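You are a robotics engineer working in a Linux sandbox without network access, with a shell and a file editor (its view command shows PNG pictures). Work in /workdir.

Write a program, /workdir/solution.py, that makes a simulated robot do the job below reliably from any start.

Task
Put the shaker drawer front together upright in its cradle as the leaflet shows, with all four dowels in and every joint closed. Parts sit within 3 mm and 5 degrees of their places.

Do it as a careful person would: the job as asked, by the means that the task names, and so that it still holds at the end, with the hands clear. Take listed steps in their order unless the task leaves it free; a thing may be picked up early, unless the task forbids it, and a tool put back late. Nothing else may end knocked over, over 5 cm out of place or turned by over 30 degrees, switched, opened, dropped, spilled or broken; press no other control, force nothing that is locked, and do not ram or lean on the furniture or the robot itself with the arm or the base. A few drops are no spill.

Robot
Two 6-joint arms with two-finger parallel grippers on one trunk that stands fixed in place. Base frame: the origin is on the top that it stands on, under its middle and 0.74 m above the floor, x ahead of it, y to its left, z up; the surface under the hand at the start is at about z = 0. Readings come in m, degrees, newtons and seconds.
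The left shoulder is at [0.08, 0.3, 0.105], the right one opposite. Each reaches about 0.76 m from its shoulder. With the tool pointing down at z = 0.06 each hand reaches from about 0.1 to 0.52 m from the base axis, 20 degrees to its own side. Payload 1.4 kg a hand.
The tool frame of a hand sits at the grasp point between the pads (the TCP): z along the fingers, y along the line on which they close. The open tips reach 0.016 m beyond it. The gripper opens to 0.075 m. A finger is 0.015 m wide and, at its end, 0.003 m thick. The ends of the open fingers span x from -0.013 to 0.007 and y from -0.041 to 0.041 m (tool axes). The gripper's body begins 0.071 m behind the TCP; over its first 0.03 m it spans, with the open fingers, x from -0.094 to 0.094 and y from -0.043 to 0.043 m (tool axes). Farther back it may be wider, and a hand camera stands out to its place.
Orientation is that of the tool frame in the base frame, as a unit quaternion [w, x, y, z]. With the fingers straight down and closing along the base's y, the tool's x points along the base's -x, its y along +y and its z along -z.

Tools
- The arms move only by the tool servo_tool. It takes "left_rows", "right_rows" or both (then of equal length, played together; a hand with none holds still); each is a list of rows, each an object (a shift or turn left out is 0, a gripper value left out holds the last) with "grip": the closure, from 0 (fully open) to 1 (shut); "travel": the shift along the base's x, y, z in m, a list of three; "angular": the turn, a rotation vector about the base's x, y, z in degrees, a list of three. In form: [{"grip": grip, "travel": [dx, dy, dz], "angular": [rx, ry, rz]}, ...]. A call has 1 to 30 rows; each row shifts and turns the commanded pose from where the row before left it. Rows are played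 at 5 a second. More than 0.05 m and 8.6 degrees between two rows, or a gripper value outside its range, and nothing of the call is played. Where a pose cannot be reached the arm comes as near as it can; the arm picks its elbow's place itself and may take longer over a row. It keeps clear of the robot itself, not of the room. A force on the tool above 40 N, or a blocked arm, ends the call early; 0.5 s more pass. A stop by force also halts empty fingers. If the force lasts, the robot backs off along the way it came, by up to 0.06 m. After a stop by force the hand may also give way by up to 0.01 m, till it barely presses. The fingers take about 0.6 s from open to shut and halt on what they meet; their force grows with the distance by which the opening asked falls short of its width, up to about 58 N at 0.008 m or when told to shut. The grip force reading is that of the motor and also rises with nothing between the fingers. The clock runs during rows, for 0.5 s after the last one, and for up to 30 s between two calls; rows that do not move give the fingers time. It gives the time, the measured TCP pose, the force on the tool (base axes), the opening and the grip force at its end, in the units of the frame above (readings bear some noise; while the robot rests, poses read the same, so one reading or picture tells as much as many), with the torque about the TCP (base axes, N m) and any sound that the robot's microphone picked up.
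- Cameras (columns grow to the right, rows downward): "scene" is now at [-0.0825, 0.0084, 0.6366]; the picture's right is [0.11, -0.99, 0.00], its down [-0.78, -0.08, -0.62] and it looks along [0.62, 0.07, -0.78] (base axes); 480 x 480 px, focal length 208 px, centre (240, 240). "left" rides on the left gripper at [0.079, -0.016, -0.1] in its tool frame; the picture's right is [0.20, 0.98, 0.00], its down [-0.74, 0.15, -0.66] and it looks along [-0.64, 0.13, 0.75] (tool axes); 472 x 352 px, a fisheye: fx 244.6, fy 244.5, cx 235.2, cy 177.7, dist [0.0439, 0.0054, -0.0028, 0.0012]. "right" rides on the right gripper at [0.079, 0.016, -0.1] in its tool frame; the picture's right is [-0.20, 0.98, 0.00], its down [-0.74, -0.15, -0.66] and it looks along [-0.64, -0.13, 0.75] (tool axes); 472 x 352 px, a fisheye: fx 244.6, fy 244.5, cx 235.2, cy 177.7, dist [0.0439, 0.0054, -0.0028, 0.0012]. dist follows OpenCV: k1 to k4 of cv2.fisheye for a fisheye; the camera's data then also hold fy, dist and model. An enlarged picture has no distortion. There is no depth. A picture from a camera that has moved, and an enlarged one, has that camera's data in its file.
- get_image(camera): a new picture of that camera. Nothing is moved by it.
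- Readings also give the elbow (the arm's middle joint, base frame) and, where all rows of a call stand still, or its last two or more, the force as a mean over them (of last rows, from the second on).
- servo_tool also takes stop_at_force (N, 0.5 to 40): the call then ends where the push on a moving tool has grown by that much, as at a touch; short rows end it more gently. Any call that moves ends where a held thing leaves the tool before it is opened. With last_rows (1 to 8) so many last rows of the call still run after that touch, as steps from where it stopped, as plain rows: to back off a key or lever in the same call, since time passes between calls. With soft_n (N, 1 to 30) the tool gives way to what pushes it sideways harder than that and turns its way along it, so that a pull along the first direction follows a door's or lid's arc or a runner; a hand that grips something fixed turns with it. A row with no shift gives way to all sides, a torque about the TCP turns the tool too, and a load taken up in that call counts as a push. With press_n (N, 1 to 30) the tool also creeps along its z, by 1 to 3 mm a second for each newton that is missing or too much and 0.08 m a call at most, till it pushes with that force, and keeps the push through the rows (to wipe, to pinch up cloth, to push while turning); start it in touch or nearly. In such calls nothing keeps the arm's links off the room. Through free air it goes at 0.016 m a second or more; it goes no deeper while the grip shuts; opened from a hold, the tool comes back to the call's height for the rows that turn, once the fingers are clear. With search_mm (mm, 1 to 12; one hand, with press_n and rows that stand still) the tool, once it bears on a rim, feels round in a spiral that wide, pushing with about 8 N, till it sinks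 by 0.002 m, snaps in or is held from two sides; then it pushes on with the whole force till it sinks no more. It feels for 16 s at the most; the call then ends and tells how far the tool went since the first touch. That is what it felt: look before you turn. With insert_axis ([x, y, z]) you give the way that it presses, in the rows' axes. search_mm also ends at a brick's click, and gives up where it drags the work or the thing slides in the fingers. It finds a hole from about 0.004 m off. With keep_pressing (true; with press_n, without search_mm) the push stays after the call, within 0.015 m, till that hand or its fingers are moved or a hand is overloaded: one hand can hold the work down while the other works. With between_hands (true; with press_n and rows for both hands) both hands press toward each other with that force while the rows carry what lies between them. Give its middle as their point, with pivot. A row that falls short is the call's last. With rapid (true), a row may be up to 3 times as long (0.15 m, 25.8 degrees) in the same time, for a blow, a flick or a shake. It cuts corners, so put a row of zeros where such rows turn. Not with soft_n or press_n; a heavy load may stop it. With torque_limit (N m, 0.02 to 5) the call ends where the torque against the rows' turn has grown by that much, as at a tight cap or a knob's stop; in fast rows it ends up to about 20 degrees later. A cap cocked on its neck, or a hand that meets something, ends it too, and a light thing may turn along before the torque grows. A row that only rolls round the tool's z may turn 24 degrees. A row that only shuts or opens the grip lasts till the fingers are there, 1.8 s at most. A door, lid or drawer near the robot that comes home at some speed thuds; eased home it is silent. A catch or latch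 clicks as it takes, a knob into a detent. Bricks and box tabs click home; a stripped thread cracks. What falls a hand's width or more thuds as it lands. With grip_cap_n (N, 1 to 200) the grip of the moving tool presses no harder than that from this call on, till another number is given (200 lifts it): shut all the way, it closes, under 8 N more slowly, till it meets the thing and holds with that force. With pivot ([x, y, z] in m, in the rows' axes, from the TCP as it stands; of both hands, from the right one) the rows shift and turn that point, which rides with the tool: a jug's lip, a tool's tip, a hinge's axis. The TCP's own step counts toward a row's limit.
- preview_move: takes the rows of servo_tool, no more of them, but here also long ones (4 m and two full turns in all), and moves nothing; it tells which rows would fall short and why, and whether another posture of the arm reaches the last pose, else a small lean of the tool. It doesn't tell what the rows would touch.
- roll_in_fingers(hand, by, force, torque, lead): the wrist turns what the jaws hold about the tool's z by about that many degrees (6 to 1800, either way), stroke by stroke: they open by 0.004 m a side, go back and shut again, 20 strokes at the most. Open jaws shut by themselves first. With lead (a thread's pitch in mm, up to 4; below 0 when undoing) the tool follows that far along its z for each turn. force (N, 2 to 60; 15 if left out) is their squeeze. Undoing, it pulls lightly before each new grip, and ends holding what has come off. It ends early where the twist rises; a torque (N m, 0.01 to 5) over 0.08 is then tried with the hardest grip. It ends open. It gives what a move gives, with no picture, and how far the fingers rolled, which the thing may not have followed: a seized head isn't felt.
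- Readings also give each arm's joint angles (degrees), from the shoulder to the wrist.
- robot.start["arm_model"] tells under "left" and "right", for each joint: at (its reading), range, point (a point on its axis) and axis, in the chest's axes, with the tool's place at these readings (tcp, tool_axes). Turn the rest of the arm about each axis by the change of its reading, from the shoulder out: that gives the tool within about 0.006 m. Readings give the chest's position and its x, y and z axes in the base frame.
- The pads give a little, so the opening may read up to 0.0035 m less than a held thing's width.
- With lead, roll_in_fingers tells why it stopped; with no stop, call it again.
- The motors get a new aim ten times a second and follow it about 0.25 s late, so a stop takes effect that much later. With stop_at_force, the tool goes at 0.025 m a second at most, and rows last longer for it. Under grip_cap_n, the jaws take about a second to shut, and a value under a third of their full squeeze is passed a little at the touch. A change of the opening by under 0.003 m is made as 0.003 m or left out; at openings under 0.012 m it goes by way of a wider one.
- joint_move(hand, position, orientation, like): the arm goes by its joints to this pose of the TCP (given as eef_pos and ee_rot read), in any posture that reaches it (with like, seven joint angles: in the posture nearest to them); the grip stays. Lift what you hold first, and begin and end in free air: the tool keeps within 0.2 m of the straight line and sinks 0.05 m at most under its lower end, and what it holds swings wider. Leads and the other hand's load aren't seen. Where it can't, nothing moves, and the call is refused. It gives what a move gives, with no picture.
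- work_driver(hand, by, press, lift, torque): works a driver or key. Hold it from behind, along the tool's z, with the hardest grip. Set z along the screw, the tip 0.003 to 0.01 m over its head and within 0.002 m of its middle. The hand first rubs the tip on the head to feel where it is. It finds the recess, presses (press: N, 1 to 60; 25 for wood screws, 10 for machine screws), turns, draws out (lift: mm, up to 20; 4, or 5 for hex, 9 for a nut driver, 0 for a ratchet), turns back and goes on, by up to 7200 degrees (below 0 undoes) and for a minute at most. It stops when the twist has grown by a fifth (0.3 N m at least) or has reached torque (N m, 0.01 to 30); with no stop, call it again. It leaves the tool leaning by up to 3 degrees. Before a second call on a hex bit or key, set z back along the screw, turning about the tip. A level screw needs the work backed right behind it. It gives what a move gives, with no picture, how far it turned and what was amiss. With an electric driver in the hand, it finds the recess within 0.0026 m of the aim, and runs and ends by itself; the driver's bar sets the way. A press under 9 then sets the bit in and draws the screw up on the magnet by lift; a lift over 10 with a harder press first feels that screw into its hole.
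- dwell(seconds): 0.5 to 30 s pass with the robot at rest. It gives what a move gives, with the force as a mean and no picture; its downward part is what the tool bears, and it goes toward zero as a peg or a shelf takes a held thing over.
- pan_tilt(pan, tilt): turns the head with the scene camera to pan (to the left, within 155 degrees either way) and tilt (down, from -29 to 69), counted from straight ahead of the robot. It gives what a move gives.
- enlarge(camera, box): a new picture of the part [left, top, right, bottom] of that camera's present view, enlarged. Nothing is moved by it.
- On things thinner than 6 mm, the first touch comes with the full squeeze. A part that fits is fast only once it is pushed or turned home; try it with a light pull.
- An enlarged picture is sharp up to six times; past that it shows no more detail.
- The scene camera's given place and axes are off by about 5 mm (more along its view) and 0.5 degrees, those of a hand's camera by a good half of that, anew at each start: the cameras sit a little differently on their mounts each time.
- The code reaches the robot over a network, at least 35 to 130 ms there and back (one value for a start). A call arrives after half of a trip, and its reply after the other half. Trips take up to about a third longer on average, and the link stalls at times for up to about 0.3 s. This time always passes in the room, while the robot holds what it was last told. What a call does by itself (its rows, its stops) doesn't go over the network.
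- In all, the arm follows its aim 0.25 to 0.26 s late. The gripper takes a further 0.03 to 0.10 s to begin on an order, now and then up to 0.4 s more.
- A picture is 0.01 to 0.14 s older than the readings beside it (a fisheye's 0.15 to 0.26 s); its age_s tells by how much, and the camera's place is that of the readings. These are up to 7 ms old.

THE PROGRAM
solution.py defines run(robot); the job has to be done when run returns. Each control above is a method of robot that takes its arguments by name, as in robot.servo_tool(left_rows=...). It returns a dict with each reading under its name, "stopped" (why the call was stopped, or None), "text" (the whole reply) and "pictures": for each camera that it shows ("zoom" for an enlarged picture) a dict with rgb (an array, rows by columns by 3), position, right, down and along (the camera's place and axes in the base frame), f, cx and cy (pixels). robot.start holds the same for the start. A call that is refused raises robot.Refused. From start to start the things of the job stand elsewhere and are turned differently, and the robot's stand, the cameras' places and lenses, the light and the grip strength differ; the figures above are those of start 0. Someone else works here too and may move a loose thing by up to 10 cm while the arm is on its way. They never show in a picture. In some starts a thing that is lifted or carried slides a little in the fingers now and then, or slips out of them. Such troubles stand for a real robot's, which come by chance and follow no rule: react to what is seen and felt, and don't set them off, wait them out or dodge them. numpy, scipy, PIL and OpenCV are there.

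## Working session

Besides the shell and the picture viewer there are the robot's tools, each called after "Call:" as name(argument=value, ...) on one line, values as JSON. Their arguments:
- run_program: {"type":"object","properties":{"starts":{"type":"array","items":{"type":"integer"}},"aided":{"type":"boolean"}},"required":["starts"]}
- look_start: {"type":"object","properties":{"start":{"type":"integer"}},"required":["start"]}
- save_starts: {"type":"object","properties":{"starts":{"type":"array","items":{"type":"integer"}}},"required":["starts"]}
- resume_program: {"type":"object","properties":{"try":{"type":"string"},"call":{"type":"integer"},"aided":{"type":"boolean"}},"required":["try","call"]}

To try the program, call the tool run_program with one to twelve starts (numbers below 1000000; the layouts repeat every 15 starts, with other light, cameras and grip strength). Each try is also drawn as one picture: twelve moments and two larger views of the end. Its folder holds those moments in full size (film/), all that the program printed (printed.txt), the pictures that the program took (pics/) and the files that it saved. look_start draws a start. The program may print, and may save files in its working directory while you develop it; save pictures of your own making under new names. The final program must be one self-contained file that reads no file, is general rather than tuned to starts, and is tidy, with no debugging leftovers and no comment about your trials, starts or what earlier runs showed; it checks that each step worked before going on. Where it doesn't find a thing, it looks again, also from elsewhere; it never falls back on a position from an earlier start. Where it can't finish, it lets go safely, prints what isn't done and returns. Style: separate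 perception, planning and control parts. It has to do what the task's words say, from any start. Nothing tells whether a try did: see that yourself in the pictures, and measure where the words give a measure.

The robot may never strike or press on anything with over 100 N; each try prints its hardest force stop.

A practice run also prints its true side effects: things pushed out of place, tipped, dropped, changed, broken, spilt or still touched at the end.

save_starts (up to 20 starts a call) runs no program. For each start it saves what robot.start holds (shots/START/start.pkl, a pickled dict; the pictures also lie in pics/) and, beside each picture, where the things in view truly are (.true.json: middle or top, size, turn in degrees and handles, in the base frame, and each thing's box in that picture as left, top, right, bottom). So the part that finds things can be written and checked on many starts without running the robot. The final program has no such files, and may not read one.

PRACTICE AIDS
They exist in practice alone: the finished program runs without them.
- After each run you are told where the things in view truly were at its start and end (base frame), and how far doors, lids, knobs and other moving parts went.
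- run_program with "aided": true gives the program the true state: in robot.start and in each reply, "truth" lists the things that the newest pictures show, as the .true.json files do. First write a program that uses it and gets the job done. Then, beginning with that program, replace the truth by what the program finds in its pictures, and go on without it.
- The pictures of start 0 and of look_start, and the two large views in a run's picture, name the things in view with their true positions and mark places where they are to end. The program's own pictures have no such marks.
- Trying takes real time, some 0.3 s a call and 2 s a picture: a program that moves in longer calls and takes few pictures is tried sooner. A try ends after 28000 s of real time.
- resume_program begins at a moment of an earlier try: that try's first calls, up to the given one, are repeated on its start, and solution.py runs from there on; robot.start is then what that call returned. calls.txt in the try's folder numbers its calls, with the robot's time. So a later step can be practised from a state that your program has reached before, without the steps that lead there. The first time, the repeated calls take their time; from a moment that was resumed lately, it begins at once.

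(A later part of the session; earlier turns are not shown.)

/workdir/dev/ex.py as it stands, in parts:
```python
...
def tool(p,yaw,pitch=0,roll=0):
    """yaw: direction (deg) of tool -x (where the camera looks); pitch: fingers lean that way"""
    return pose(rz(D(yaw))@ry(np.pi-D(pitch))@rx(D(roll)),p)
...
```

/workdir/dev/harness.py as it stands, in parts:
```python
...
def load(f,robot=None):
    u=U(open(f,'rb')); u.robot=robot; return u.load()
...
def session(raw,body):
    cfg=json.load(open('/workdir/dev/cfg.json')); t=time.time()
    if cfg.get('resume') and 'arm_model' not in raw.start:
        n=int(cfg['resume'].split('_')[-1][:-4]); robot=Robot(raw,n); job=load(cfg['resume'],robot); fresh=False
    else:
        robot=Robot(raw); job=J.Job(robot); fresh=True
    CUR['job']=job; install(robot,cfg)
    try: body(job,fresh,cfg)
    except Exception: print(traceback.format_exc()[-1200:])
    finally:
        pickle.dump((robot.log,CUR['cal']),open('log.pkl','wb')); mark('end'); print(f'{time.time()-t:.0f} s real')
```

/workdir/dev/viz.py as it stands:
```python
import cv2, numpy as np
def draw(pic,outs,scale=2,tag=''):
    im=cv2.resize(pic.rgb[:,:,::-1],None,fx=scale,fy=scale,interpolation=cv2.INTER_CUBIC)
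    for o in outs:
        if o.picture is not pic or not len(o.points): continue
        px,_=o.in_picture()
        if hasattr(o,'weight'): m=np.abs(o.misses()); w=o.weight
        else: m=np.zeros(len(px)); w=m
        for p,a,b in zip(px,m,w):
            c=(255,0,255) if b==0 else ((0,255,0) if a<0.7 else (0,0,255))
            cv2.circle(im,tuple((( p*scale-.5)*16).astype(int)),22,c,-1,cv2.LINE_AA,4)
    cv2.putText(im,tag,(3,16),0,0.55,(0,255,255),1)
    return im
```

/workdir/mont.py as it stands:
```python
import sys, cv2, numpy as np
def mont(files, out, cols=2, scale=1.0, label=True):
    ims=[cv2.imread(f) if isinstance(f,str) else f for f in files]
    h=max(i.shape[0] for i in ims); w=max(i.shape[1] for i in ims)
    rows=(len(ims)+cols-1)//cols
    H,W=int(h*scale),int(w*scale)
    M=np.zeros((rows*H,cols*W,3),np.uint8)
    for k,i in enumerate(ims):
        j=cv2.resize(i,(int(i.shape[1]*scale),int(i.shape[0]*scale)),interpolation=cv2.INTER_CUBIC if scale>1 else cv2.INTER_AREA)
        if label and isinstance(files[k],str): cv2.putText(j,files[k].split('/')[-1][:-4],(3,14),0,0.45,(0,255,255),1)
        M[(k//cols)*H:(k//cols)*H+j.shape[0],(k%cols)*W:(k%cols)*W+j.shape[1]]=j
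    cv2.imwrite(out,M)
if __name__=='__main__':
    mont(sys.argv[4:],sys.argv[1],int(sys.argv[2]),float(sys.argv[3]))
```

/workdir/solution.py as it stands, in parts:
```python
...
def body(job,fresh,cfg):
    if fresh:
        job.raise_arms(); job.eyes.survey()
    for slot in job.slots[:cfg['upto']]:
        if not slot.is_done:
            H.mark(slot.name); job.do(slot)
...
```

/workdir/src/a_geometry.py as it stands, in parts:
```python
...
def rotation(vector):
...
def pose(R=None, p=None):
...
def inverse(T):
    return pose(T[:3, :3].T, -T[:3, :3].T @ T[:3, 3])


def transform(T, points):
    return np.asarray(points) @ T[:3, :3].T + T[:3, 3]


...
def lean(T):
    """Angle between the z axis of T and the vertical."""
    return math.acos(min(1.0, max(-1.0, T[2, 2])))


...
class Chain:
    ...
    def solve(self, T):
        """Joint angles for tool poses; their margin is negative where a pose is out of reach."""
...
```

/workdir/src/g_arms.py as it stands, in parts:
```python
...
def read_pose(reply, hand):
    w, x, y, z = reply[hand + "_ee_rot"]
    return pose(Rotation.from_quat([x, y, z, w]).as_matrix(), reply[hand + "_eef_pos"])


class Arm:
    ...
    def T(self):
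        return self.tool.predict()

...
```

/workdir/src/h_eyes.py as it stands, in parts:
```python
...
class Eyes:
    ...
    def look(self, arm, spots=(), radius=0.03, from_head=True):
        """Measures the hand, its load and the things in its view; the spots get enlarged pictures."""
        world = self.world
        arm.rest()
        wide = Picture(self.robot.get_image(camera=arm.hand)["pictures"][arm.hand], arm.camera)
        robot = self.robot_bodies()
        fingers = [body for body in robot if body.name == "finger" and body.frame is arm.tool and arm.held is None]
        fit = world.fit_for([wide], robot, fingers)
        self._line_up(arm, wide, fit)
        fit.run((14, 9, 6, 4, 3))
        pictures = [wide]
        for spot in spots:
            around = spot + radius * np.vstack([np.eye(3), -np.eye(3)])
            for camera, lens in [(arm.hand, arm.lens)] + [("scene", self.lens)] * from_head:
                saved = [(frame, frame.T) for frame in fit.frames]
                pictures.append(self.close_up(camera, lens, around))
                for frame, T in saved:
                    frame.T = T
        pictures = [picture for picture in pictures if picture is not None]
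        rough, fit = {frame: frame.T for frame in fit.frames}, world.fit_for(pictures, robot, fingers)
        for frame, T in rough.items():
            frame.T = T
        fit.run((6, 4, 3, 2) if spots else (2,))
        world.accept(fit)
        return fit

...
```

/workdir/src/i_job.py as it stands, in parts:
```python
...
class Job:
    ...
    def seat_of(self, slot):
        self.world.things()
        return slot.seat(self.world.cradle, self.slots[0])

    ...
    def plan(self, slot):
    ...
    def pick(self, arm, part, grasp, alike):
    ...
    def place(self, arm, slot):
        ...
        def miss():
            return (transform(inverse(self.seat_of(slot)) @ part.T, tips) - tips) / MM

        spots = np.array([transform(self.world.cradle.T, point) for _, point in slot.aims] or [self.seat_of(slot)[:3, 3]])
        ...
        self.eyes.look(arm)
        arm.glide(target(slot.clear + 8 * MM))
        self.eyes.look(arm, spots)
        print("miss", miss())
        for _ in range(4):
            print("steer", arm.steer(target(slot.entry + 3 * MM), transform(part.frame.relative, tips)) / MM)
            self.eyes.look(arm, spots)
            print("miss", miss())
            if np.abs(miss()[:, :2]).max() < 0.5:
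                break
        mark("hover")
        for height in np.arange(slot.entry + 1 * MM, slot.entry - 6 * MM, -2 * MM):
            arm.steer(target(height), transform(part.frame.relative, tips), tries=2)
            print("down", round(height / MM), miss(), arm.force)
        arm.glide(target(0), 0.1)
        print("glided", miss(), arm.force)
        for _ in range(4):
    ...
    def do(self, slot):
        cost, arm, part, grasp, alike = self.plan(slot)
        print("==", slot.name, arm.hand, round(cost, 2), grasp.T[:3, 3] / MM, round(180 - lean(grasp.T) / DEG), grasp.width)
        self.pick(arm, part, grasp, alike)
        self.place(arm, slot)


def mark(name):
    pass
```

Call:
run_program(starts=[0])

```text
start 0: the program ran to its end; ended at 77 s after 48 calls; force stops 0; side effects: front rail0 is still touched; picture: runs/011_start0/film.png
truly, at the start (base frame, m): grooved rail middle [0.222, 0.306, 0.025], turned -99.0 degrees; grooved rail middle [0.249, -0.206, 0.025], turned -94.0 degrees; middle muntin middle [0.548, 0.423, 0.064], turned -66.0 degrees; end stile middle [0.513, 0.501, 0.064], turned -66.0 degrees; inset panel middle [0.461, -0.28, 0.06], turned -105.0 degrees; wooden dowel middle [0.359, -0.264, 0.025], turned -17.0 degrees; wooden dowel middle [0.335, -0.341, 0.025], turned -17.0 degrees; end stile middle [0.582, 0.345, 0.064], turned 114.0 degrees; inset panel middle [0.542, -0.301, 0.06], turned -105.0 degrees; wooden dowel middle [0.347, -0.303, 0.025], turned -17.0 degrees; wooden dowel middle [0.323, -0.379, 0.025], turned -17.0 degrees; dowel holder middle [0.341, -0.322, 0.01], turned -107.0 degrees; panel holder middle [0.501, -0.291, 0.013], turned -105.0 degrees; stile holder middle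 [0.548, 0.423, 0.01], turned -66.0 degrees; leaflet middle [0.575, 0.041, 0.133], turned -84.0 degrees
truly, at the end (base frame, m): grooved rail middle [0.379, 0.062, 0.063], turned 90.0 degrees; grooved rail middle [0.249, -0.206, 0.025], turned -94.0 degrees; end stile middle [0.513, 0.501, 0.064], turned -66.0 degrees; inset panel middle [0.461, -0.28, 0.06], turned -105.0 degrees; inset panel middle [0.542, -0.301, 0.06], turned -105.0 degrees; leaflet middle [0.575, 0.041, 0.133], turned -84.0 degrees; panel holder middle [0.501, -0.291, 0.013], turned -105.0 degrees; dowel holder middle [0.341, -0.322, 0.01], turned -107.0 degrees
  [9] fit | lea:0.76/74 cra:0.97/103 sti:0.97/32 pan:0.95/38 dow:0.62/49 rai:0.91/81 rai:0.91/111 sti:0.83/23 mun:0.88/23 sti:0.93/27 pan:0.88/16 pan:0.93/28
@9 bottom rail
== bottom rail left 0.28 [ 0.  0. 13.] 10 0.019
  [13] fit tool 4.4mm 4.08° | cra:0.94/17 sti:0.95/18 rai:0.97/100 fin:0.81/31 fin:0.81/31
  [18] fit tool 1.4mm 0.56° | cra:0.91/10 sti:0.70/9 rai:0.99/224 fin:0.48/80 fin:0.53/63
groove [np.float64(404.9655515467665), np.float64(244.4779330231881)]
shut 0.0187 [ 0.4  0.3 -0.2]
  [39] fit tool 0.4mm 0.15° | cra:0.91/10 sti:0.80/9 rai*:0.98/45
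  [43] fit tool 12.2mm 2.05° | lea:0.97/30 cra:0.96/27 rai*:0.79/33 rai:0.93/28
Traceback (most recent call last):
  File "/workdir/dev/harness.py", line 60, in session
    try: body(job,fresh,cfg)
         ~~~~^^^^^^^^^^^^^^^
  File "solution.py", line 8, in body
    H.mark(slot.name); job.do(slot)
                       ~~~~~~^^^^^^
  File "/workdir/src/i_job.py", line 153, in do
    self.place(arm, slot)
    ~~~~~~~~~~^^^^^^^^^^^
  File "/workdir/src/i_job.py", line 118, in place
    self.eyes.look(arm, spots)
    ~~~~~~~~~~~~~~^^^^^^^^^^^^
  File "/workdir/src/h_eyes.py", line 113, in look
    fit.run((6, 4, 3, 2) if spots else (2,))
                            ^^^^^
ValueError: The truth value of an array with more than one element is ambiguous. Use a.any() or a.all()

@48 end
83 s real
```

```bash
cd /workdir && sed -i 's/if spots else (2,)/if len(spots) else (2,)/' src/h_eyes.py && cd runs/011_start0 && ls . fits && python ../../mont.py ../../view/a.png 2 1 fits/0013.jpg fits/0039.jpg fits/0043.jpg && python -c "
import cv2,numpy as np
a=cv2.imread('../../view/a.png'); b=cv2.imread('fits/0018.jpg'); print(a.shape,b.shape)
cv2.imwrite('../../view/a.png',np.vstack([a,b[:,:a.shape[1]]]))"
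```

```text
.:
calls.txt
film
film.png
fits
log.pkl
pics
printed.txt
solution.py
state_48.pkl
state_9.pkl

fits:
0009.jpg
0013.jpg
0018.jpg
0039.jpg
0043.jpg
(1056, 1416, 3) (708, 1416, 3)
```

View /workdir/view/a.png

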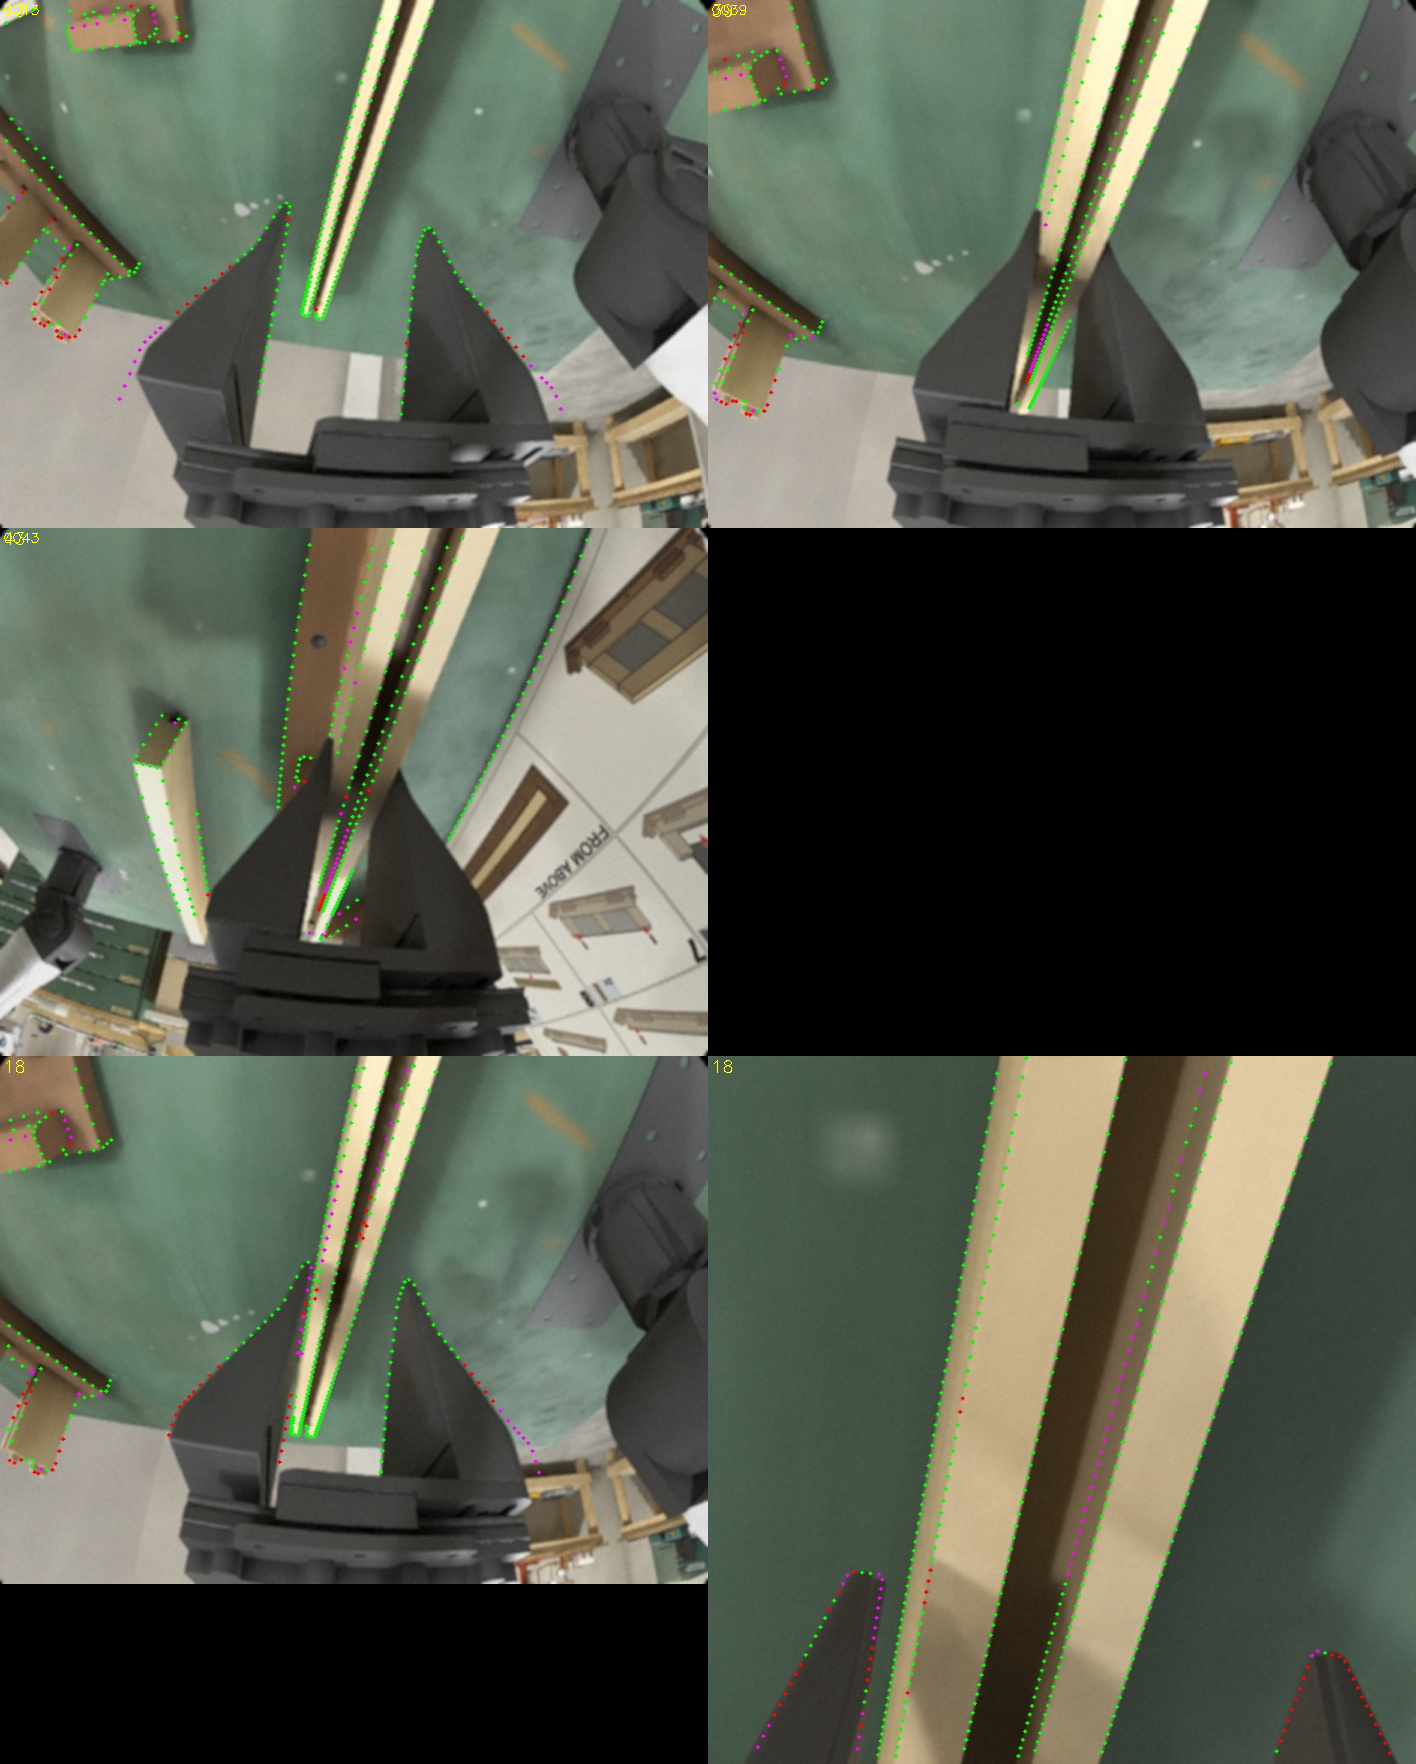

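```bash
cd /workdir && cat > dev/sub.py <<'E'
def sub(f,*pairs):
    f='/workdir/'+f; s=open(f).read()
    for a,b in pairs:
        assert s.count(a)==1,(f,s.count(a),a); s=s.replace(a,b)
    open(f,'w').write(s)
E
cd dev && python - <<'E'
from sub import sub
sub('src/h_eyes.py',('''        fingers = [body for body in robot if body.name == "finger" and body.frame is arm.tool and arm.held is None]
''','''        is_mount_unsure = arm.held is None and np.diag(arm.camera.covariance)[:3].min() > (1 * MM) ** 2
        fingers = [body for body in robot if body.name == "finger" and body.frame is arm.tool and is_mount_unsure]
'''))
sub('src/i_job.py',('''        cost, arm, part, grasp, alike = self.plan(slot)
        print("==", slot.name, arm.hand, round(cost, 2), grasp.T[:3, 3] / MM, round(180 - lean(grasp.T) / DEG), grasp.width)
        self.pick(arm, part, grasp, alike)
''','''        arm = next((arm for arm in self.arms if arm.held), None)
        if arm is None:
            cost, arm, part, grasp, alike = self.plan(slot)
            print("==", slot.name, arm.hand, round(cost, 2), grasp.T[:3, 3] / MM, round(180 - lean(grasp.T) / DEG), grasp.width)
            self.pick(arm, part, grasp, alike)
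            mark("picked")
'''),('''            return (transform(inverse(self.seat_of(slot)) @ part.T, tips) - tips) / MM
''','''            return ((transform(inverse(self.seat_of(slot)) @ part.T, tips) - tips) / MM).ravel()
'''),('''np.abs(miss()[:, :2]).max()''','''np.abs(miss().reshape(-1, 3)[:, :2]).max()'''))
E
echo '{"upto":3,"resume":"/workdir/runs/011_start0/state_48.pkl"}' > cfg.json; tail -3 ../runs/011_start0/calls.txt
```

```text
46 76.0 s get_image
47 76.8 s enlarge
48 77.0 s enlarge
```

Call:
resume_program(try="011_start0", call=48)

```text
start 0: the program crashed; ended at 77 s after 0 calls; force stops 0; side effects: front rail0 is still touched; picture: runs/012_start0/film.png
truly, at the start (base frame, m): grooved rail middle [0.222, 0.306, 0.025], turned -99.0 degrees; grooved rail middle [0.249, -0.206, 0.025], turned -94.0 degrees; middle muntin middle [0.548, 0.423, 0.064], turned -66.0 degrees; end stile middle [0.513, 0.501, 0.064], turned -66.0 degrees; inset panel middle [0.461, -0.28, 0.06], turned -105.0 degrees; wooden dowel middle [0.359, -0.264, 0.025], turned -17.0 degrees; wooden dowel middle [0.335, -0.341, 0.025], turned -17.0 degrees; end stile middle [0.582, 0.345, 0.064], turned 114.0 degrees; inset panel middle [0.542, -0.301, 0.06], turned -105.0 degrees; wooden dowel middle [0.347, -0.303, 0.025], turned -17.0 degrees; wooden dowel middle [0.323, -0.379, 0.025], turned -17.0 degrees; dowel holder middle [0.341, -0.322, 0.01], turned -107.0 degrees; panel holder middle [0.501, -0.291, 0.013], turned -105.0 degrees; stile holder middle [0.548, 0.423, 0.01], turned -66.0 degrees; leaflet middle [0.575, 0.041, 0.133], turned -84.0 degrees
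truly, at the end (base frame, m): grooved rail middle [0.379, 0.062, 0.063], turned 90.0 degrees; grooved rail middle [0.249, -0.206, 0.025], turned -94.0 degrees; middle muntin middle [0.548, 0.423, 0.064], turned -66.0 degrees; end stile middle [0.513, 0.501, 0.064], turned -66.0 degrees; inset panel middle [0.461, -0.28, 0.06], turned -105.0 degrees; end stile middle [0.582, 0.345, 0.064], turned 114.0 degrees; inset panel middle [0.542, -0.301, 0.06], turned -105.0 degrees; leaflet middle [0.575, 0.041, 0.133], turned -84.0 degrees; panel holder middle [0.501, -0.291, 0.013], turned -105.0 degrees; dowel holder middle [0.341, -0.322, 0.01], turned -107.0 degrees; stile holder middle [0.548, 0.423, 0.01], turned -66.0 degrees
Traceback (most recent call last):
  File "solution.py", line 9, in run
    def run(robot): H.session(robot,body)
                    ~~~~~~~~~^^^^^^^^^^^^
  File "/workdir/dev/harness.py", line 58, in session
    robot=Robot(raw); job=J.Job(robot); fresh=True
                          ~~~~~^^^^^^^
  File "/workdir/src/i_job.py", line 13, in __init__
    self.arms = [Arm(robot, hand) for hand in HANDS]
                 ~~~^^^^^^^^^^^^^
  File "/workdir/src/g_arms.py", line 27, in __init__
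    self.lens = Picture(start["pictures"][hand])
                        ~~~~~~~~~~~~~~~~~^^^^^^
KeyError: 'left'
```

```bash
cd /workdir && sed -i "s/ and 'arm_model' not in raw.start:/ and raw.start.get('clock')!=0:/" dev/harness.py
```

```text
(no output)
```

Call:
resume_program(try="011_start0", call=48)

```text
start 0: the program ran to its end; ended at 384 s after 237 calls; force stops 0; side effects: none; picture: runs/013_start0/film.png
truly, at the start (base frame, m): grooved rail middle [0.222, 0.306, 0.025], turned -99.0 degrees; grooved rail middle [0.249, -0.206, 0.025], turned -94.0 degrees; middle muntin middle [0.548, 0.423, 0.064], turned -66.0 degrees; end stile middle [0.513, 0.501, 0.064], turned -66.0 degrees; inset panel middle [0.461, -0.28, 0.06], turned -105.0 degrees; wooden dowel middle [0.359, -0.264, 0.025], turned -17.0 degrees; wooden dowel middle [0.335, -0.341, 0.025], turned -17.0 degrees; end stile middle [0.582, 0.345, 0.064], turned 114.0 degrees; inset panel middle [0.542, -0.301, 0.06], turned -105.0 degrees; wooden dowel middle [0.347, -0.303, 0.025], turned -17.0 degrees; wooden dowel middle [0.323, -0.379, 0.025], turned -17.0 degrees; dowel holder middle [0.341, -0.322, 0.01], turned -107.0 degrees; panel holder middle [0.501, -0.291, 0.013], turned -105.0 degrees; stile holder middle [0.548, 0.423, 0.01], turned -66.0 degrees; leaflet middle [0.575, 0.041, 0.133], turned -84.0 degrees
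truly, at the end (base frame, m): grooved rail middle [0.38, 0.061, 0.037], turned 90.0 degrees; grooved rail middle [0.249, -0.206, 0.025], turned -94.0 degrees; middle muntin middle [0.548, 0.423, 0.064], turned -66.0 degrees; end stile middle [0.513, 0.501, 0.064], turned -66.0 degrees; inset panel middle [0.461, -0.28, 0.06], turned -105.0 degrees; wooden dowel middle [0.358, -0.267, 0.025], turned -17.0 degrees; wooden dowel middle [0.38, -0.105, 0.07], turned -12.0 degrees; end stile middle [0.582, 0.345, 0.064], turned 114.0 degrees; inset panel middle [0.542, -0.301, 0.06], turned -105.0 degrees; wooden dowel middle [0.346, -0.305, 0.025], turned -17.0 degrees; leaflet middle [0.575, 0.041, 0.133], turned -84.0 degrees; panel holder middle [0.501, -0.291, 0.013], turned -105.0 degrees; dowel holder middle [0.34, -0.324, 0.01], turned -107.0 degrees
  0.  17.8] [-0.4 -1.1 -1.5]
down 16 [ 0.3 -0.1 14.3] [-0.1 -1.5 -1.1]
down 14 [ 0.3 -0.1 14.3] [-0.1 -1.5 -1.1]
glided [-2.2  0.4 17.2] [ 1.1 -0.1  4.1]
press [-2.3  0.5 16.9] [1.1 1.4 3.9] [  0.5  -0.4 -13.8]
press [-2.3  1.7 16.8] [0.1 0.  5.1] [ -0.6  -0.2 -16.7]
press [-4.2  1.9 16.8] [0.1 0.5 4.2] [ -0.6  -1.8 -19.8]
press [-4.8  2.4 16.6] [-1.2 -1.2  4.9] [ -1.   -2.3 -22.7]
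  [204] fit tool 0.6mm 0.13° | cra:0.84/122 sti:0.86/42 rai:0.91/158 mun:0.86/27 sti:0.86/42 dow*:0.40/57
seated [-4.   2.6 17.5] [ 0.6 -1.5 -0.4]
  [210] fit tool 0.6mm 0.20° | lea:0.86/42 cra:0.86/91 sti:0.92/12 rai:0.91/170 mun:0.77/21 sti:0.71/16 dow:0.15/111
left [-4.6  1.5 17.3  1.   1.9 -0.1]
@210 lower right dowel
== lower right dowel right 1.49 [ 0.  0. 14.] 15 0.0095
  [214] fit tool 5.0mm 0.73° | lea:0.59/16 cra:0.96/27 pan:0.97/39 dow:0.99/66 pan:0.85/12 pan:0.80/9 dow:0.67/20 dow:0.76/20 dow:0.76/20
  [219] fit tool 0.5mm 0.09° | lea:0.67/17 cra:0.94/16 pan:0.88/55 dow:0.99/140 rai:0.92/11 dow:0.85/19 dow:0.62/20 dow:0.78/77
groove None
shut 0.0081 [ 0.7 -0.2 -0.5]
  [237] fit tool 1.0mm 0.37° | lea:0.67/17 cra:0.88/15 pan:0.96/26 dow:0.96/77 rai:0.94/15 dow:0.76/16 dow:0.59/16 dow*:0.96/22
@237 picked
  [240] fit tool 1.5mm 0.22° | lea:0.91/42 cra:0.95/39 pan:0.96/24 dow:0.96/27 rai:0.97/61 pan:0.85/12 dow:0.70/9 dow*:0.96/22
  [245] fit tool 0.9mm 0.04° | lea:0.75/75 cra:0.85/187 pan:0.97/30 dow:0.97/36 rai:0.92/198 pan:0.60/19 dow*:0.60/105 rai:0.95/80
miss [ 0.8 -3.6 22.2]
steer 0.9522531015238321
  [261] fit tool 1.3mm 0.18° | lea:0.86/77 cra:0.86/179 pan:0.96/27 dow:0.97/36 rai:0.92/200 pan:0.75/19 dow*:0.83/102 rai:0.95/80
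miss [-0.4 -0.2 21.8]
@261 hover
down 20 [-0.3 -1.3 20.2] [-3.9 -2.  -2.8]
down 18 [-0.7  1.9 19. ] [0.6 1.1 0.7]
down 16 [-0.4 -0.5 15.3] [1.9 1.6 1.6]
down 14 [ 0.1  0.3 13.6] [0.9 0.9 0.2]
glided [0.1 0.4 7.2] [2.6 2.6 6.8]
press [0.  0.3 7. ] [2.  2.  7.1] [  1.4  -0.5 -11.3]
press [0.3 0.4 6.9] [-0.2  1.1  7.6] [  1.4   0.  -14.2]
press [-0.1  0.5  6.9] [0.5 0.8 9.1] [  1.6  -0.4 -17.3]
press [-0.2  0.4  6.7] [ 0.1  0.2 10.4] [  1.8  -0.4 -20.1]
  [279] fit tool 0.2mm 0.06° | lea:0.98/94 cra:0.91/180 pan:0.94/16 dow:0.97/34 rai:0.93/193 pan:0.79/18 dow:0.83/11 dow*:0.74/45 rai:0.95/80
seated [0.2 0.5 7.8] [1.1 0.9 1.7]
  [285] fit tool 0.6mm 0.19° | lea:0.98/80 cra:0.81/183 pan:0.95/20 dow:0.97/38 rai:0.90/217 pan:0.90/20 pan:0.45/10 dow:0.70/9 dow:0.79/107 rai:0.95/80
left [ 0.  -0.6  7.8  2.2  1.5 -0.2]
@285 end
411 s real
```

```bash
cd /workdir/runs/013_start0 && head -64 printed.txt | cut -c1-200; ls fits; head -5 calls.txt; tail -3 calls.txt
```

```text
@48 bottom rail
  [51] fit tool 0.7mm 0.17° | lea:0.97/29 cra:0.93/29 rai*:0.98/55 rai:0.94/31
  [56] fit tool 1.6mm 0.65° | lea:0.94/46 cra:0.99/111 rai*:0.67/201 rai:0.80/74
miss [-1.1 -0.6 31.4]
steer 0.6435352295996145
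  [72] fit tool 0.5mm 0.15° | lea:0.93/59 cra:0.96/129 rai*:0.67/213 rai:0.78/73
miss [ 0.4  0.8 24.2]
steer 0.6824757994417174
  [88] fit tool 0.3mm 0.06° | lea:0.94/62 cra:0.94/128 rai*:0.70/221 rai:0.77/73
miss [ 0.2 -0.5 24.4]
@88 hover
down 23 [ 0.1 -0.4 23.5] [ 2.1 -0.7 -1.5]
down 21 [ 0.5  0.5 22.2] [-0.1 -0.6 -0.6]
down 19 [ 1.1 -0.4 17.1] [-0.7  0.3 -1.4]
down 17 [ 0.9 -0.3 16.7] [ 1.6 -1.6 -0.8]
glided [0.6 0.1 3.5] [ 2.1 -1.5 -0.4]
press [0.3 0.1 1.1] [-0.3 -0.3 -1.6] [1.1 2.  2.4]
press [ 0.6 -0.2 -0. ] [ 2.2 -0.5  0.6] [1.5 2.3 0.5]
press [ 0.6 -0.3 -0.1] [ 2.9 -2.4  3.5] [ 1.6  2.3 -2.4]
press [ 0.4 -0.1 -0.1] [ 2.1 -1.5  3.8] [ 1.5  2.1 -5.4]
  [106] fit tool 0.3mm 0.15° | lea:0.98/59 cra:0.92/193 rai*:0.90/193 rai:0.76/69
seated [ 0.9 -0.1  0.3] [-2.3  2.3 -1. ]
  [112] fit tool 1.0mm 0.24° | lea:0.95/60 cra:0.93/207 pan:0.90/9 rai:0.98/288 rai:0.78/68
left [ 1.1 -0.2  0.2  0.1  0.2  0. ]
@112 lower left dowel
== lower left dowel right 2.61 [ 0.  0. 14.] 50 0.0095
  [117] fit tool 10.7mm 4.37° | lea:0.85/19 cra:0.94/17 pan:0.95/21 dow:0.90/29 pan:0.70/9 dow:0.54/12 dow:0.87/14 dow:0.89/18 dow:0.85/19
  [122] fit tool 2.6mm 0.20° | cra:0.93/13 pan:0.93/29 dow:0.98/54 rai:0.96/26 pan:0.67/14 dow:0.60/9 dow:0.69/15 dow:0.74/18 dow:0.99/84
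groove None
shut 0.0081 [-0.8  0.9  0.3]
  [132] fit tool 0.1mm 0.05° | cra:0.93/14 dow:0.95/21 rai:0.96/26 dow:0.62/15 dow:0.75/19 dow*:0.94/17
@132 picked
  [135] fit tool 16.1mm 2.07° | lea:0.96/22 sti:0.90/9 rai:0.92/36 sti:0.82/10 dow*:0.47/18
  [140] fit tool 2.7mm 0.17° | cra:0.93/119 sti:0.91/42 rai:0.91/185 sti:0.42/11 mun:0.78/22 sti:0.87/38 dow*:0.67/88
miss [ 2.8  3.1 20.4]
steer 1.0844767972478686
  [156] fit tool 1.1mm 0.18° | cra:0.90/124 sti:0.87/37 rai:0.95/172 sti:0.36/10 mun:0.83/23 sti:0.88/39 dow*:0.76/79
miss [-1.  -1.2 23.4]
steer 0.9958262558129255
  [172] fit tool 0.5mm 0.11° | cra:0.90/128 sti:0.88/39 rai:0.93/167 sti:0.55/10 mun:0.83/28 sti:0.81/42 dow*:0.74/85
miss [-0.6 -0.3 21. ]
steer 0.693634520691184
  [188] fit tool 0.3mm 0.08° | cra:0.88/121 sti:0.88/39 rai:0.94/169 sti:0.73/10 mun:0.77/30 sti:0.88/39 dow*:0.73/84
miss [-0.4  0.3 22.2]
@188 hover
down 20 [ 0.6 -1.2 19. ] [ 0.7  2.7 -0.8]
down 18 [-0.3  0.  17.8] [-0.4 -1.1 -1.5]
down 16 [ 0.3 -0.1 14.3] [-0.1 -1.5 -1.1]
down 14 [ 0.3 -0.1 14.3] [-0.1 -1.5 -1.1]
glided [-2.2  0.4 17.2] [ 1.1 -0.1  4.1]
press [-2.3  0.5 16.9] [1.1 1.4 3.9] [  0.5  -0.4 -13.8]
press [-2.3  1.7 16.8] [0.1 0.  5.1] [ -0.6  -0.2 -16.7]
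press [-4.2  1.9 16.8] [0.1 0.5 4.2] [ -0.6  -1.8 -19.8]
press [-4.8  2.4 16.6] [-1.2 -1.2  4.9] [ -1.   -2.3 -22.7]
  [204] fit tool 0.6mm 0.13° | cra:0.84/122 sti:0.86/42 rai:0.91/158 mun:0.86/27 sti:0.86/42 dow*:0.40/57
seated [-4.   2.6 17.5] [ 0.6 -1.5 -0.4]
  [210] fit tool 0.6mm 0.20° | lea:0.86/42 cra:0.86/91 sti:0.92/12 rai:0.91/170 mun:0.77/21 sti:0.71/16 dow:0.15/111
left [-4.6  1.5 17.3  1.   1.9 -0.1]
@210 lower right dowel
== lower right dowel right 1.49 [ 0.  0. 14.] 15 0.0095
  [214] fit tool 5.0mm 0.73° | lea:0.59/16 cra:0.96/27 pan:0.97/39 dow:0.99/66 pan:0.85/12 pan:0.80/9 dow:0.67/20 dow:0.76/20 dow:0.76/20
  [219] fit tool 0.5mm 0.09° | lea:0.67/17 cra:0.94/16 pan:0.88/55 dow:0.99/140 rai:0.92/11 dow:0.85/19 dow:0.62/20 dow:0.78/77
groove None
shut 0.0081 [ 0.7 -0.2 -0.5]
0051.jpg
0056.jpg
0072.jpg
0088.jpg
0106.jpg
0112.jpg
0117.jpg
0122.jpg
0132.jpg
0135.jpg
0140.jpg
0156.jpg
0172.jpg
0188.jpg
0204.jpg
0210.jpg
0214.jpg
0219.jpg
0237.jpg
0240.jpg
0245.jpg
0261.jpg
0279.jpg
0285.jpg
1 4.4 s servo_tool
2 8.9 s servo_tool
3 9.0 s get_image
4 9.2 s enlarge
5 9.3 s enlarge
283 382.6 s get_image
284 383.3 s enlarge
285 383.4 s enlarge
```

```bash
cd /workdir/runs/013_start0 && python ../../mont.py ../../view/a.png 1 0.8 fits/0188.jpg fits/0210.jpg fits/0279.jpg; cd /workdir/dev; cat > t.py <<'E'
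import harness as H, pickle
from i_job import *
np.set_printoptions(precision=2,suppress=True,linewidth=200)
job=H.load('/workdir/runs/013_start0/state_261.pkl'); log,cal=pickle.load(open('/workdir/runs/013_start0/log.pkl','rb'))
arm=job.arms[1]; c=arm.tool.nominal; aim=read_pose(pickle.load(open('/workdir/shots/0/start.pkl','rb')),'right')
log0=pickle.load(open('/workdir/runs/011_start0/log.pkl','rb'))[0]
for n,name,kw,r in log0+log:
    for row in kw.get('right_rows',[]):
        aim=pose(rotation(np.radians(row['angular']))@aim[:3,:3],aim[:3,3]+row['travel'])
    if 'right_rows' in kw and (140<n<172 or 245<n<270):
        T=read_pose(r,'right'); q=c.solve(T)
        if n in(141,246): q0=q; p0=T[:3,3]
        print(n,'cmd',(c.solve(aim)-q0)/DEG,'q',(q-q0)/DEG,'p',(T[:3,3]-p0)*1000,r['right_force'])
E
python t.py
```

```text
141 cmd [ 0.28 -0.55  0.42 -0.75 -0.54  0.28] q [0. 0. 0. 0. 0. 0.] p [0. 0. 0.] [2.3, 3.3, 0.7]
142 cmd [ 0.29 -0.65  0.48 -1.01 -0.97  0.  ] q [ 0.16 -0.42  1.   -1.16 -0.59 -0.01] p [0.1 0.3 0.5] [1.9, 3.6, 1.3]
143 cmd [ 0.14 -0.33 -0.46 -0.1  -0.8  -0.27] q [ 0.11 -0.39  0.24 -0.27 -0.75 -0.07] p [ 0.8 -0.6  3.3] [-0.4, -1.8, -1.3]
144 cmd [ 0.04 -0.04 -0.63 -0.09 -0.47 -0.48] q [ 0.02 -0.46  0.23 -0.6  -0.58 -0.5 ] p [ 2.  -0.1  5.1] [0.2, -0.4, -0.4]
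145 cmd [ 0.03  0.33 -0.79  0.26 -0.32 -0.26] q [ 0.04 -0.33 -0.16 -0.06 -0.51 -0.26] p [ 1.3 -0.2  4.9] [-1.7, -2.2, -0.6]
146 cmd [ 0.01  0.56 -0.56  0.07 -0.24 -0.28] q [-0.07  0.41 -0.88  0.37 -0.15 -0.32] p [2.  0.7 1.1] [-2.2, -4.4, -1.1]
147 cmd [ 0.09  0.05  0.39 -0.56 -0.51 -0.24] q [ 0.05  0.28 -0.02 -0.35 -0.41 -0.28] p [ 1.3  0.6 -1.7] [1.4, 1.5, 1.3]
148 cmd [ 0.05 -0.33  0.48 -0.46 -0.53 -0.24] q [ 0.11  0.12  0.14 -0.56 -0.45 -0.19] p [ 0.8  1.  -0.6] [6.4, 9.7, 2.0]
149 cmd [-0.04 -0.55  0.4  -0.16 -0.51 -0.33] q [-0.08 -0.25  0.64 -0.51 -0.35 -0.27] p [ 1.6 -1.5 -0.5] [1.3, 3.8, 1.1]
150 cmd [ 0.06 -0.4  -0.17  0.1  -0.58 -0.34] q [ 0.07 -0.12  0.15 -0.11 -0.43 -0.27] p [ 0.5 -0.5  0.6] [-1.0, -1.2, -1.4]
151 cmd [ 0.   -0.38 -0.25 -0.04 -0.59 -0.36] q [-0.06 -0.27  0.04 -0.08 -0.31 -0.29] p [ 1.5 -0.9  2.8] [-0.8, -1.6, -1.5]
152 cmd [ 0.07 -0.21 -0.23 -0.22 -0.7  -0.34] q [ 0.03 -0.31  0.17 -0.27 -0.35 -0.41] p [ 1.  -0.4  2.9] [1.1, 2.7, 0.5]
153 cmd [ 0.07 -0.21 -0.23 -0.22 -0.7  -0.34] q [ 0.07 -0.28  0.1  -0.21 -0.52 -0.35] p [ 1.  -0.4  2.9] [0.4, 2.5, 0.7]
157 cmd [-0.02 -0.13 -0.14 -0.26 -0.84 -0.39] q [-0.06 -0.24  0.17 -0.37 -0.49 -0.4 ] p [ 2.3 -0.8  2.4] [0.0, 1.6, 1.0]
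158 cmd [ 0.   -0.1  -0.11 -0.15 -1.   -0.39] q [-0.05 -0.2   0.07 -0.35 -0.48 -0.44] p [ 2.3 -0.5  2.7] [0.5, 0.4, -0.2]
159 cmd [ 0.02 -0.1   0.02 -0.05 -1.17 -0.34] q [ 0.04 -0.05 -0.31  0.2  -0.86 -0.3 ] p [ 2.1 -1.   2.4] [0.2, 1.0, 1.1]
160 cmd [-0.07 -0.3   0.69 -0.64 -0.9  -0.47] q [ 0.   -0.06  0.04  0.02 -0.82 -0.42] p [ 2.2 -1.6  0.4] [0.8, 3.1, 1.0]
161 cmd [-0.1  -0.45  0.86 -0.91 -0.73 -0.45] q [-0.08 -0.35  1.28 -1.12 -0.81 -0.28] p [ 2.7 -2.3 -2.3] [0.1, 1.8, 0.8]
162 cmd [-0.05 -0.31 -0.21 -0.04 -0.58 -0.56] q [-0.11 -0.25  0.24 -0.59 -0.62 -0.58] p [ 3.4 -0.9  2.8] [-1.5, -0.8, -0.7]
163 cmd [ 0.02 -0.26 -0.25  0.3  -0.61 -0.37] q [ 0.04 -0.3   0.26 -0.57 -0.74 -0.5 ] p [ 2.2 -0.4  3. ] [-0.4, 0.7, -0.3]
164 cmd [-0.05 -0.17 -0.3   0.62 -0.53 -0.27] q [ 0.08 -0.23  0.45  0.02 -0.77 -0.35] p [ 0.6 -2.2 -0.9] [-5.3, -9.2, -3.4]
165 cmd [-0.16 -0.15 -0.56  0.34 -0.42 -0.32] q [-0.02 -0.18 -1.    0.54 -0.74 -0.45] p [ 2.9 -0.4  7.7] [6.9, 12.6, 2.7]
166 cmd [-0.17 -0.18  0.64 -0.45 -0.34 -0.27] q [-0.15 -0.1   0.56 -0.49 -0.47 -0.39] p [ 2.7 -1.9 -1.6] [-0.1, 0.2, -0.7]
167 cmd [-0.06 -0.29  0.29 -0.22 -0.52 -0.28] q [-0.06 -0.18  0.57 -0.41 -0.54 -0.34] p [ 1.9 -1.8 -1. ] [-1.1, -1.5, -1.6]
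168 cmd [-0.03 -0.31 -0.08 -0.06 -0.63 -0.33] q [ 0.01 -0.18  0.43 -0.63 -0.64 -0.4 ] p [ 2.  -0.6  0.7] [1.5, 2.5, 0.5]
169 cmd [-0.03 -0.31 -0.08 -0.06 -0.63 -0.33] q [ 0.01 -0.18  0.43 -0.63 -0.64 -0.4 ] p [ 2.  -0.6  0.7] [1.1, 2.2, 0.3]
246 cmd [ 0.07 -0.25  0.19 -0.46 -0.12  0.34] q [0. 0. 0. 0. 0. 0.] p [0. 0. 0.] [-0.5, -1.1, -0.6]
247 cmd [ 0.14 -0.32  0.47 -0.89 -0.21  0.38] q [ 0.04 -0.05 -0.05 -0.4  -0.1   0.21] p [1.6 1.2 0.8] [1.4, 1.0, 1.0]
248 cmd [ 0.18 -0.35  0.81 -0.91 -0.2   0.21] q [ 0.16 -0.24  0.59 -0.82 -0.13  0.32] p [ 0.4  1.3 -0.9] [0.6, 0.4, -0.3]
249 cmd [ 0.1  -0.18  0.5  -0.52 -0.16 -0.07] q [ 0.08 -0.25  0.67 -0.76 -0.11  0.04] p [ 0.1  0.4 -1.3] [1.0, 1.3, 1.1]
250 cmd [ 0.08  0.1  -0.1   0.01 -0.14 -0.06] q [ 0.06 -0.27  0.26 -0.44 -0.14 -0.12] p [0.6 0.3 0.7] [-0.6, -1.4, -1.4]
251 cmd [ 0.1   0.3  -0.08  0.02 -0.1   0.11] q [-0.02 -0.05 -0.18  0.03 -0.11 -0.06] p [ 0.8 -0.1  1.2] [2.3, 2.8, 1.6]
252 cmd [ 0.2   0.28  0.38 -0.43 -0.08  0.21] q [ 0.13  0.03 -0.15 -0.05 -0.16  0.09] p [0.5 0.9 0.6] [-0.1, 0.0, 1.4]
253 cmd [ 0.14  0.18  0.82 -0.81 -0.02  0.16] q [ 0.14  0.03  0.52 -0.63 -0.08 -0.  ] p [ 0.   0.8 -2.4] [0.6, 0.3, 0.2]
254 cmd [ 0.08  0.07  0.59 -0.6  -0.03  0.2 ] q [ 0.1   0.09  0.4  -0.49 -0.01 -0.01] p [-0.1  0.7 -2.3] [-0.9, -1.7, -1.0]
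255 cmd [ 0.05 -0.09  0.47 -0.54 -0.11  0.26] q [ 0.1   0.13  0.28 -0.34 -0.11 -0.03] p [ 0.   0.4 -2. ] [-0.6, -1.3, -1.5]
256 cmd [ 0.03 -0.3   0.47 -0.63 -0.1   0.33] q [ 0.07 -0.19  0.52 -0.61 -0.2   0.02] p [ 0.3  0.1 -1. ] [1.6, 2.4, 0.7]
257 cmd [ 0.03 -0.16  0.19 -0.41  0.03  0.36] q [-0.   -0.19  0.52 -0.62 -0.18 -0.06] p [ 0.6 -0.3 -1. ] [0.3, 0.2, -0.7]
258 cmd [ 0.03 -0.16  0.19 -0.41  0.03  0.36] q [-0.   -0.19  0.52 -0.62 -0.18 -0.06] p [ 0.6 -0.3 -1. ] [-1.0, 0.3, -1.3]
262 cmd [-0.06  0.04  0.32 -0.58  0.07  0.34] q [ 0.03 -0.2   0.83 -0.92 -0.18 -0.03] p [ 0.4 -0.2 -2.3] [2.4, 1.7, 0.8]
263 cmd [-0.17  0.26  0.14 -0.45  0.12  0.29] q [-0.08 -0.15  0.81 -0.71  0.07  0.27] p [-0.3 -0.4 -2.7] [-3.9, -2.0, -2.8]
264 cmd [-0.18  0.44  0.41 -0.98 -0.08 -0.06] q [-0.22  0.02  0.75 -0.84  0.11  0.14] p [ 0.8 -0.7 -3.4] [-1.2, 0.0, 0.1]
265 cmd [-0.05  0.46  0.73 -1.37 -0.33 -0.28] q [-0.19  0.19  0.64 -1.23 -0.01 -0.34] p [ 2.7  0.  -3.7] [0.6, 1.1, 0.7]
266 cmd [ 0.05  0.32  1.59 -1.82 -0.45 -0.  ] q [-0.03  0.22  1.41 -1.54 -0.15 -0.28] p [ 0.6 -0.6 -7.5] [0.7, -0.5, 0.7]
267 cmd [-0.02  0.13  1.69 -1.98 -0.43  0.23] q [-0.01  0.21  1.45 -1.6  -0.09 -0.02] p [ 0.5 -0.1 -7.6] [1.9, 1.6, 1.6]
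268 cmd [-0.09  0.01  2.16 -2.51 -0.47  0.19] q [-0.02  0.18  1.49 -1.61 -0.09 -0.02] p [ 0.4 -0.2 -7.6] [1.8, 1.3, 1.1]
269 cmd [-0.15 -0.09  2.58 -3.02 -0.51  0.15] q [-0.12  0.22  1.81 -2.09 -0.14 -0.03] p [ 1.3 -0.6 -9.2] [0.9, 0.9, 0.2]
```

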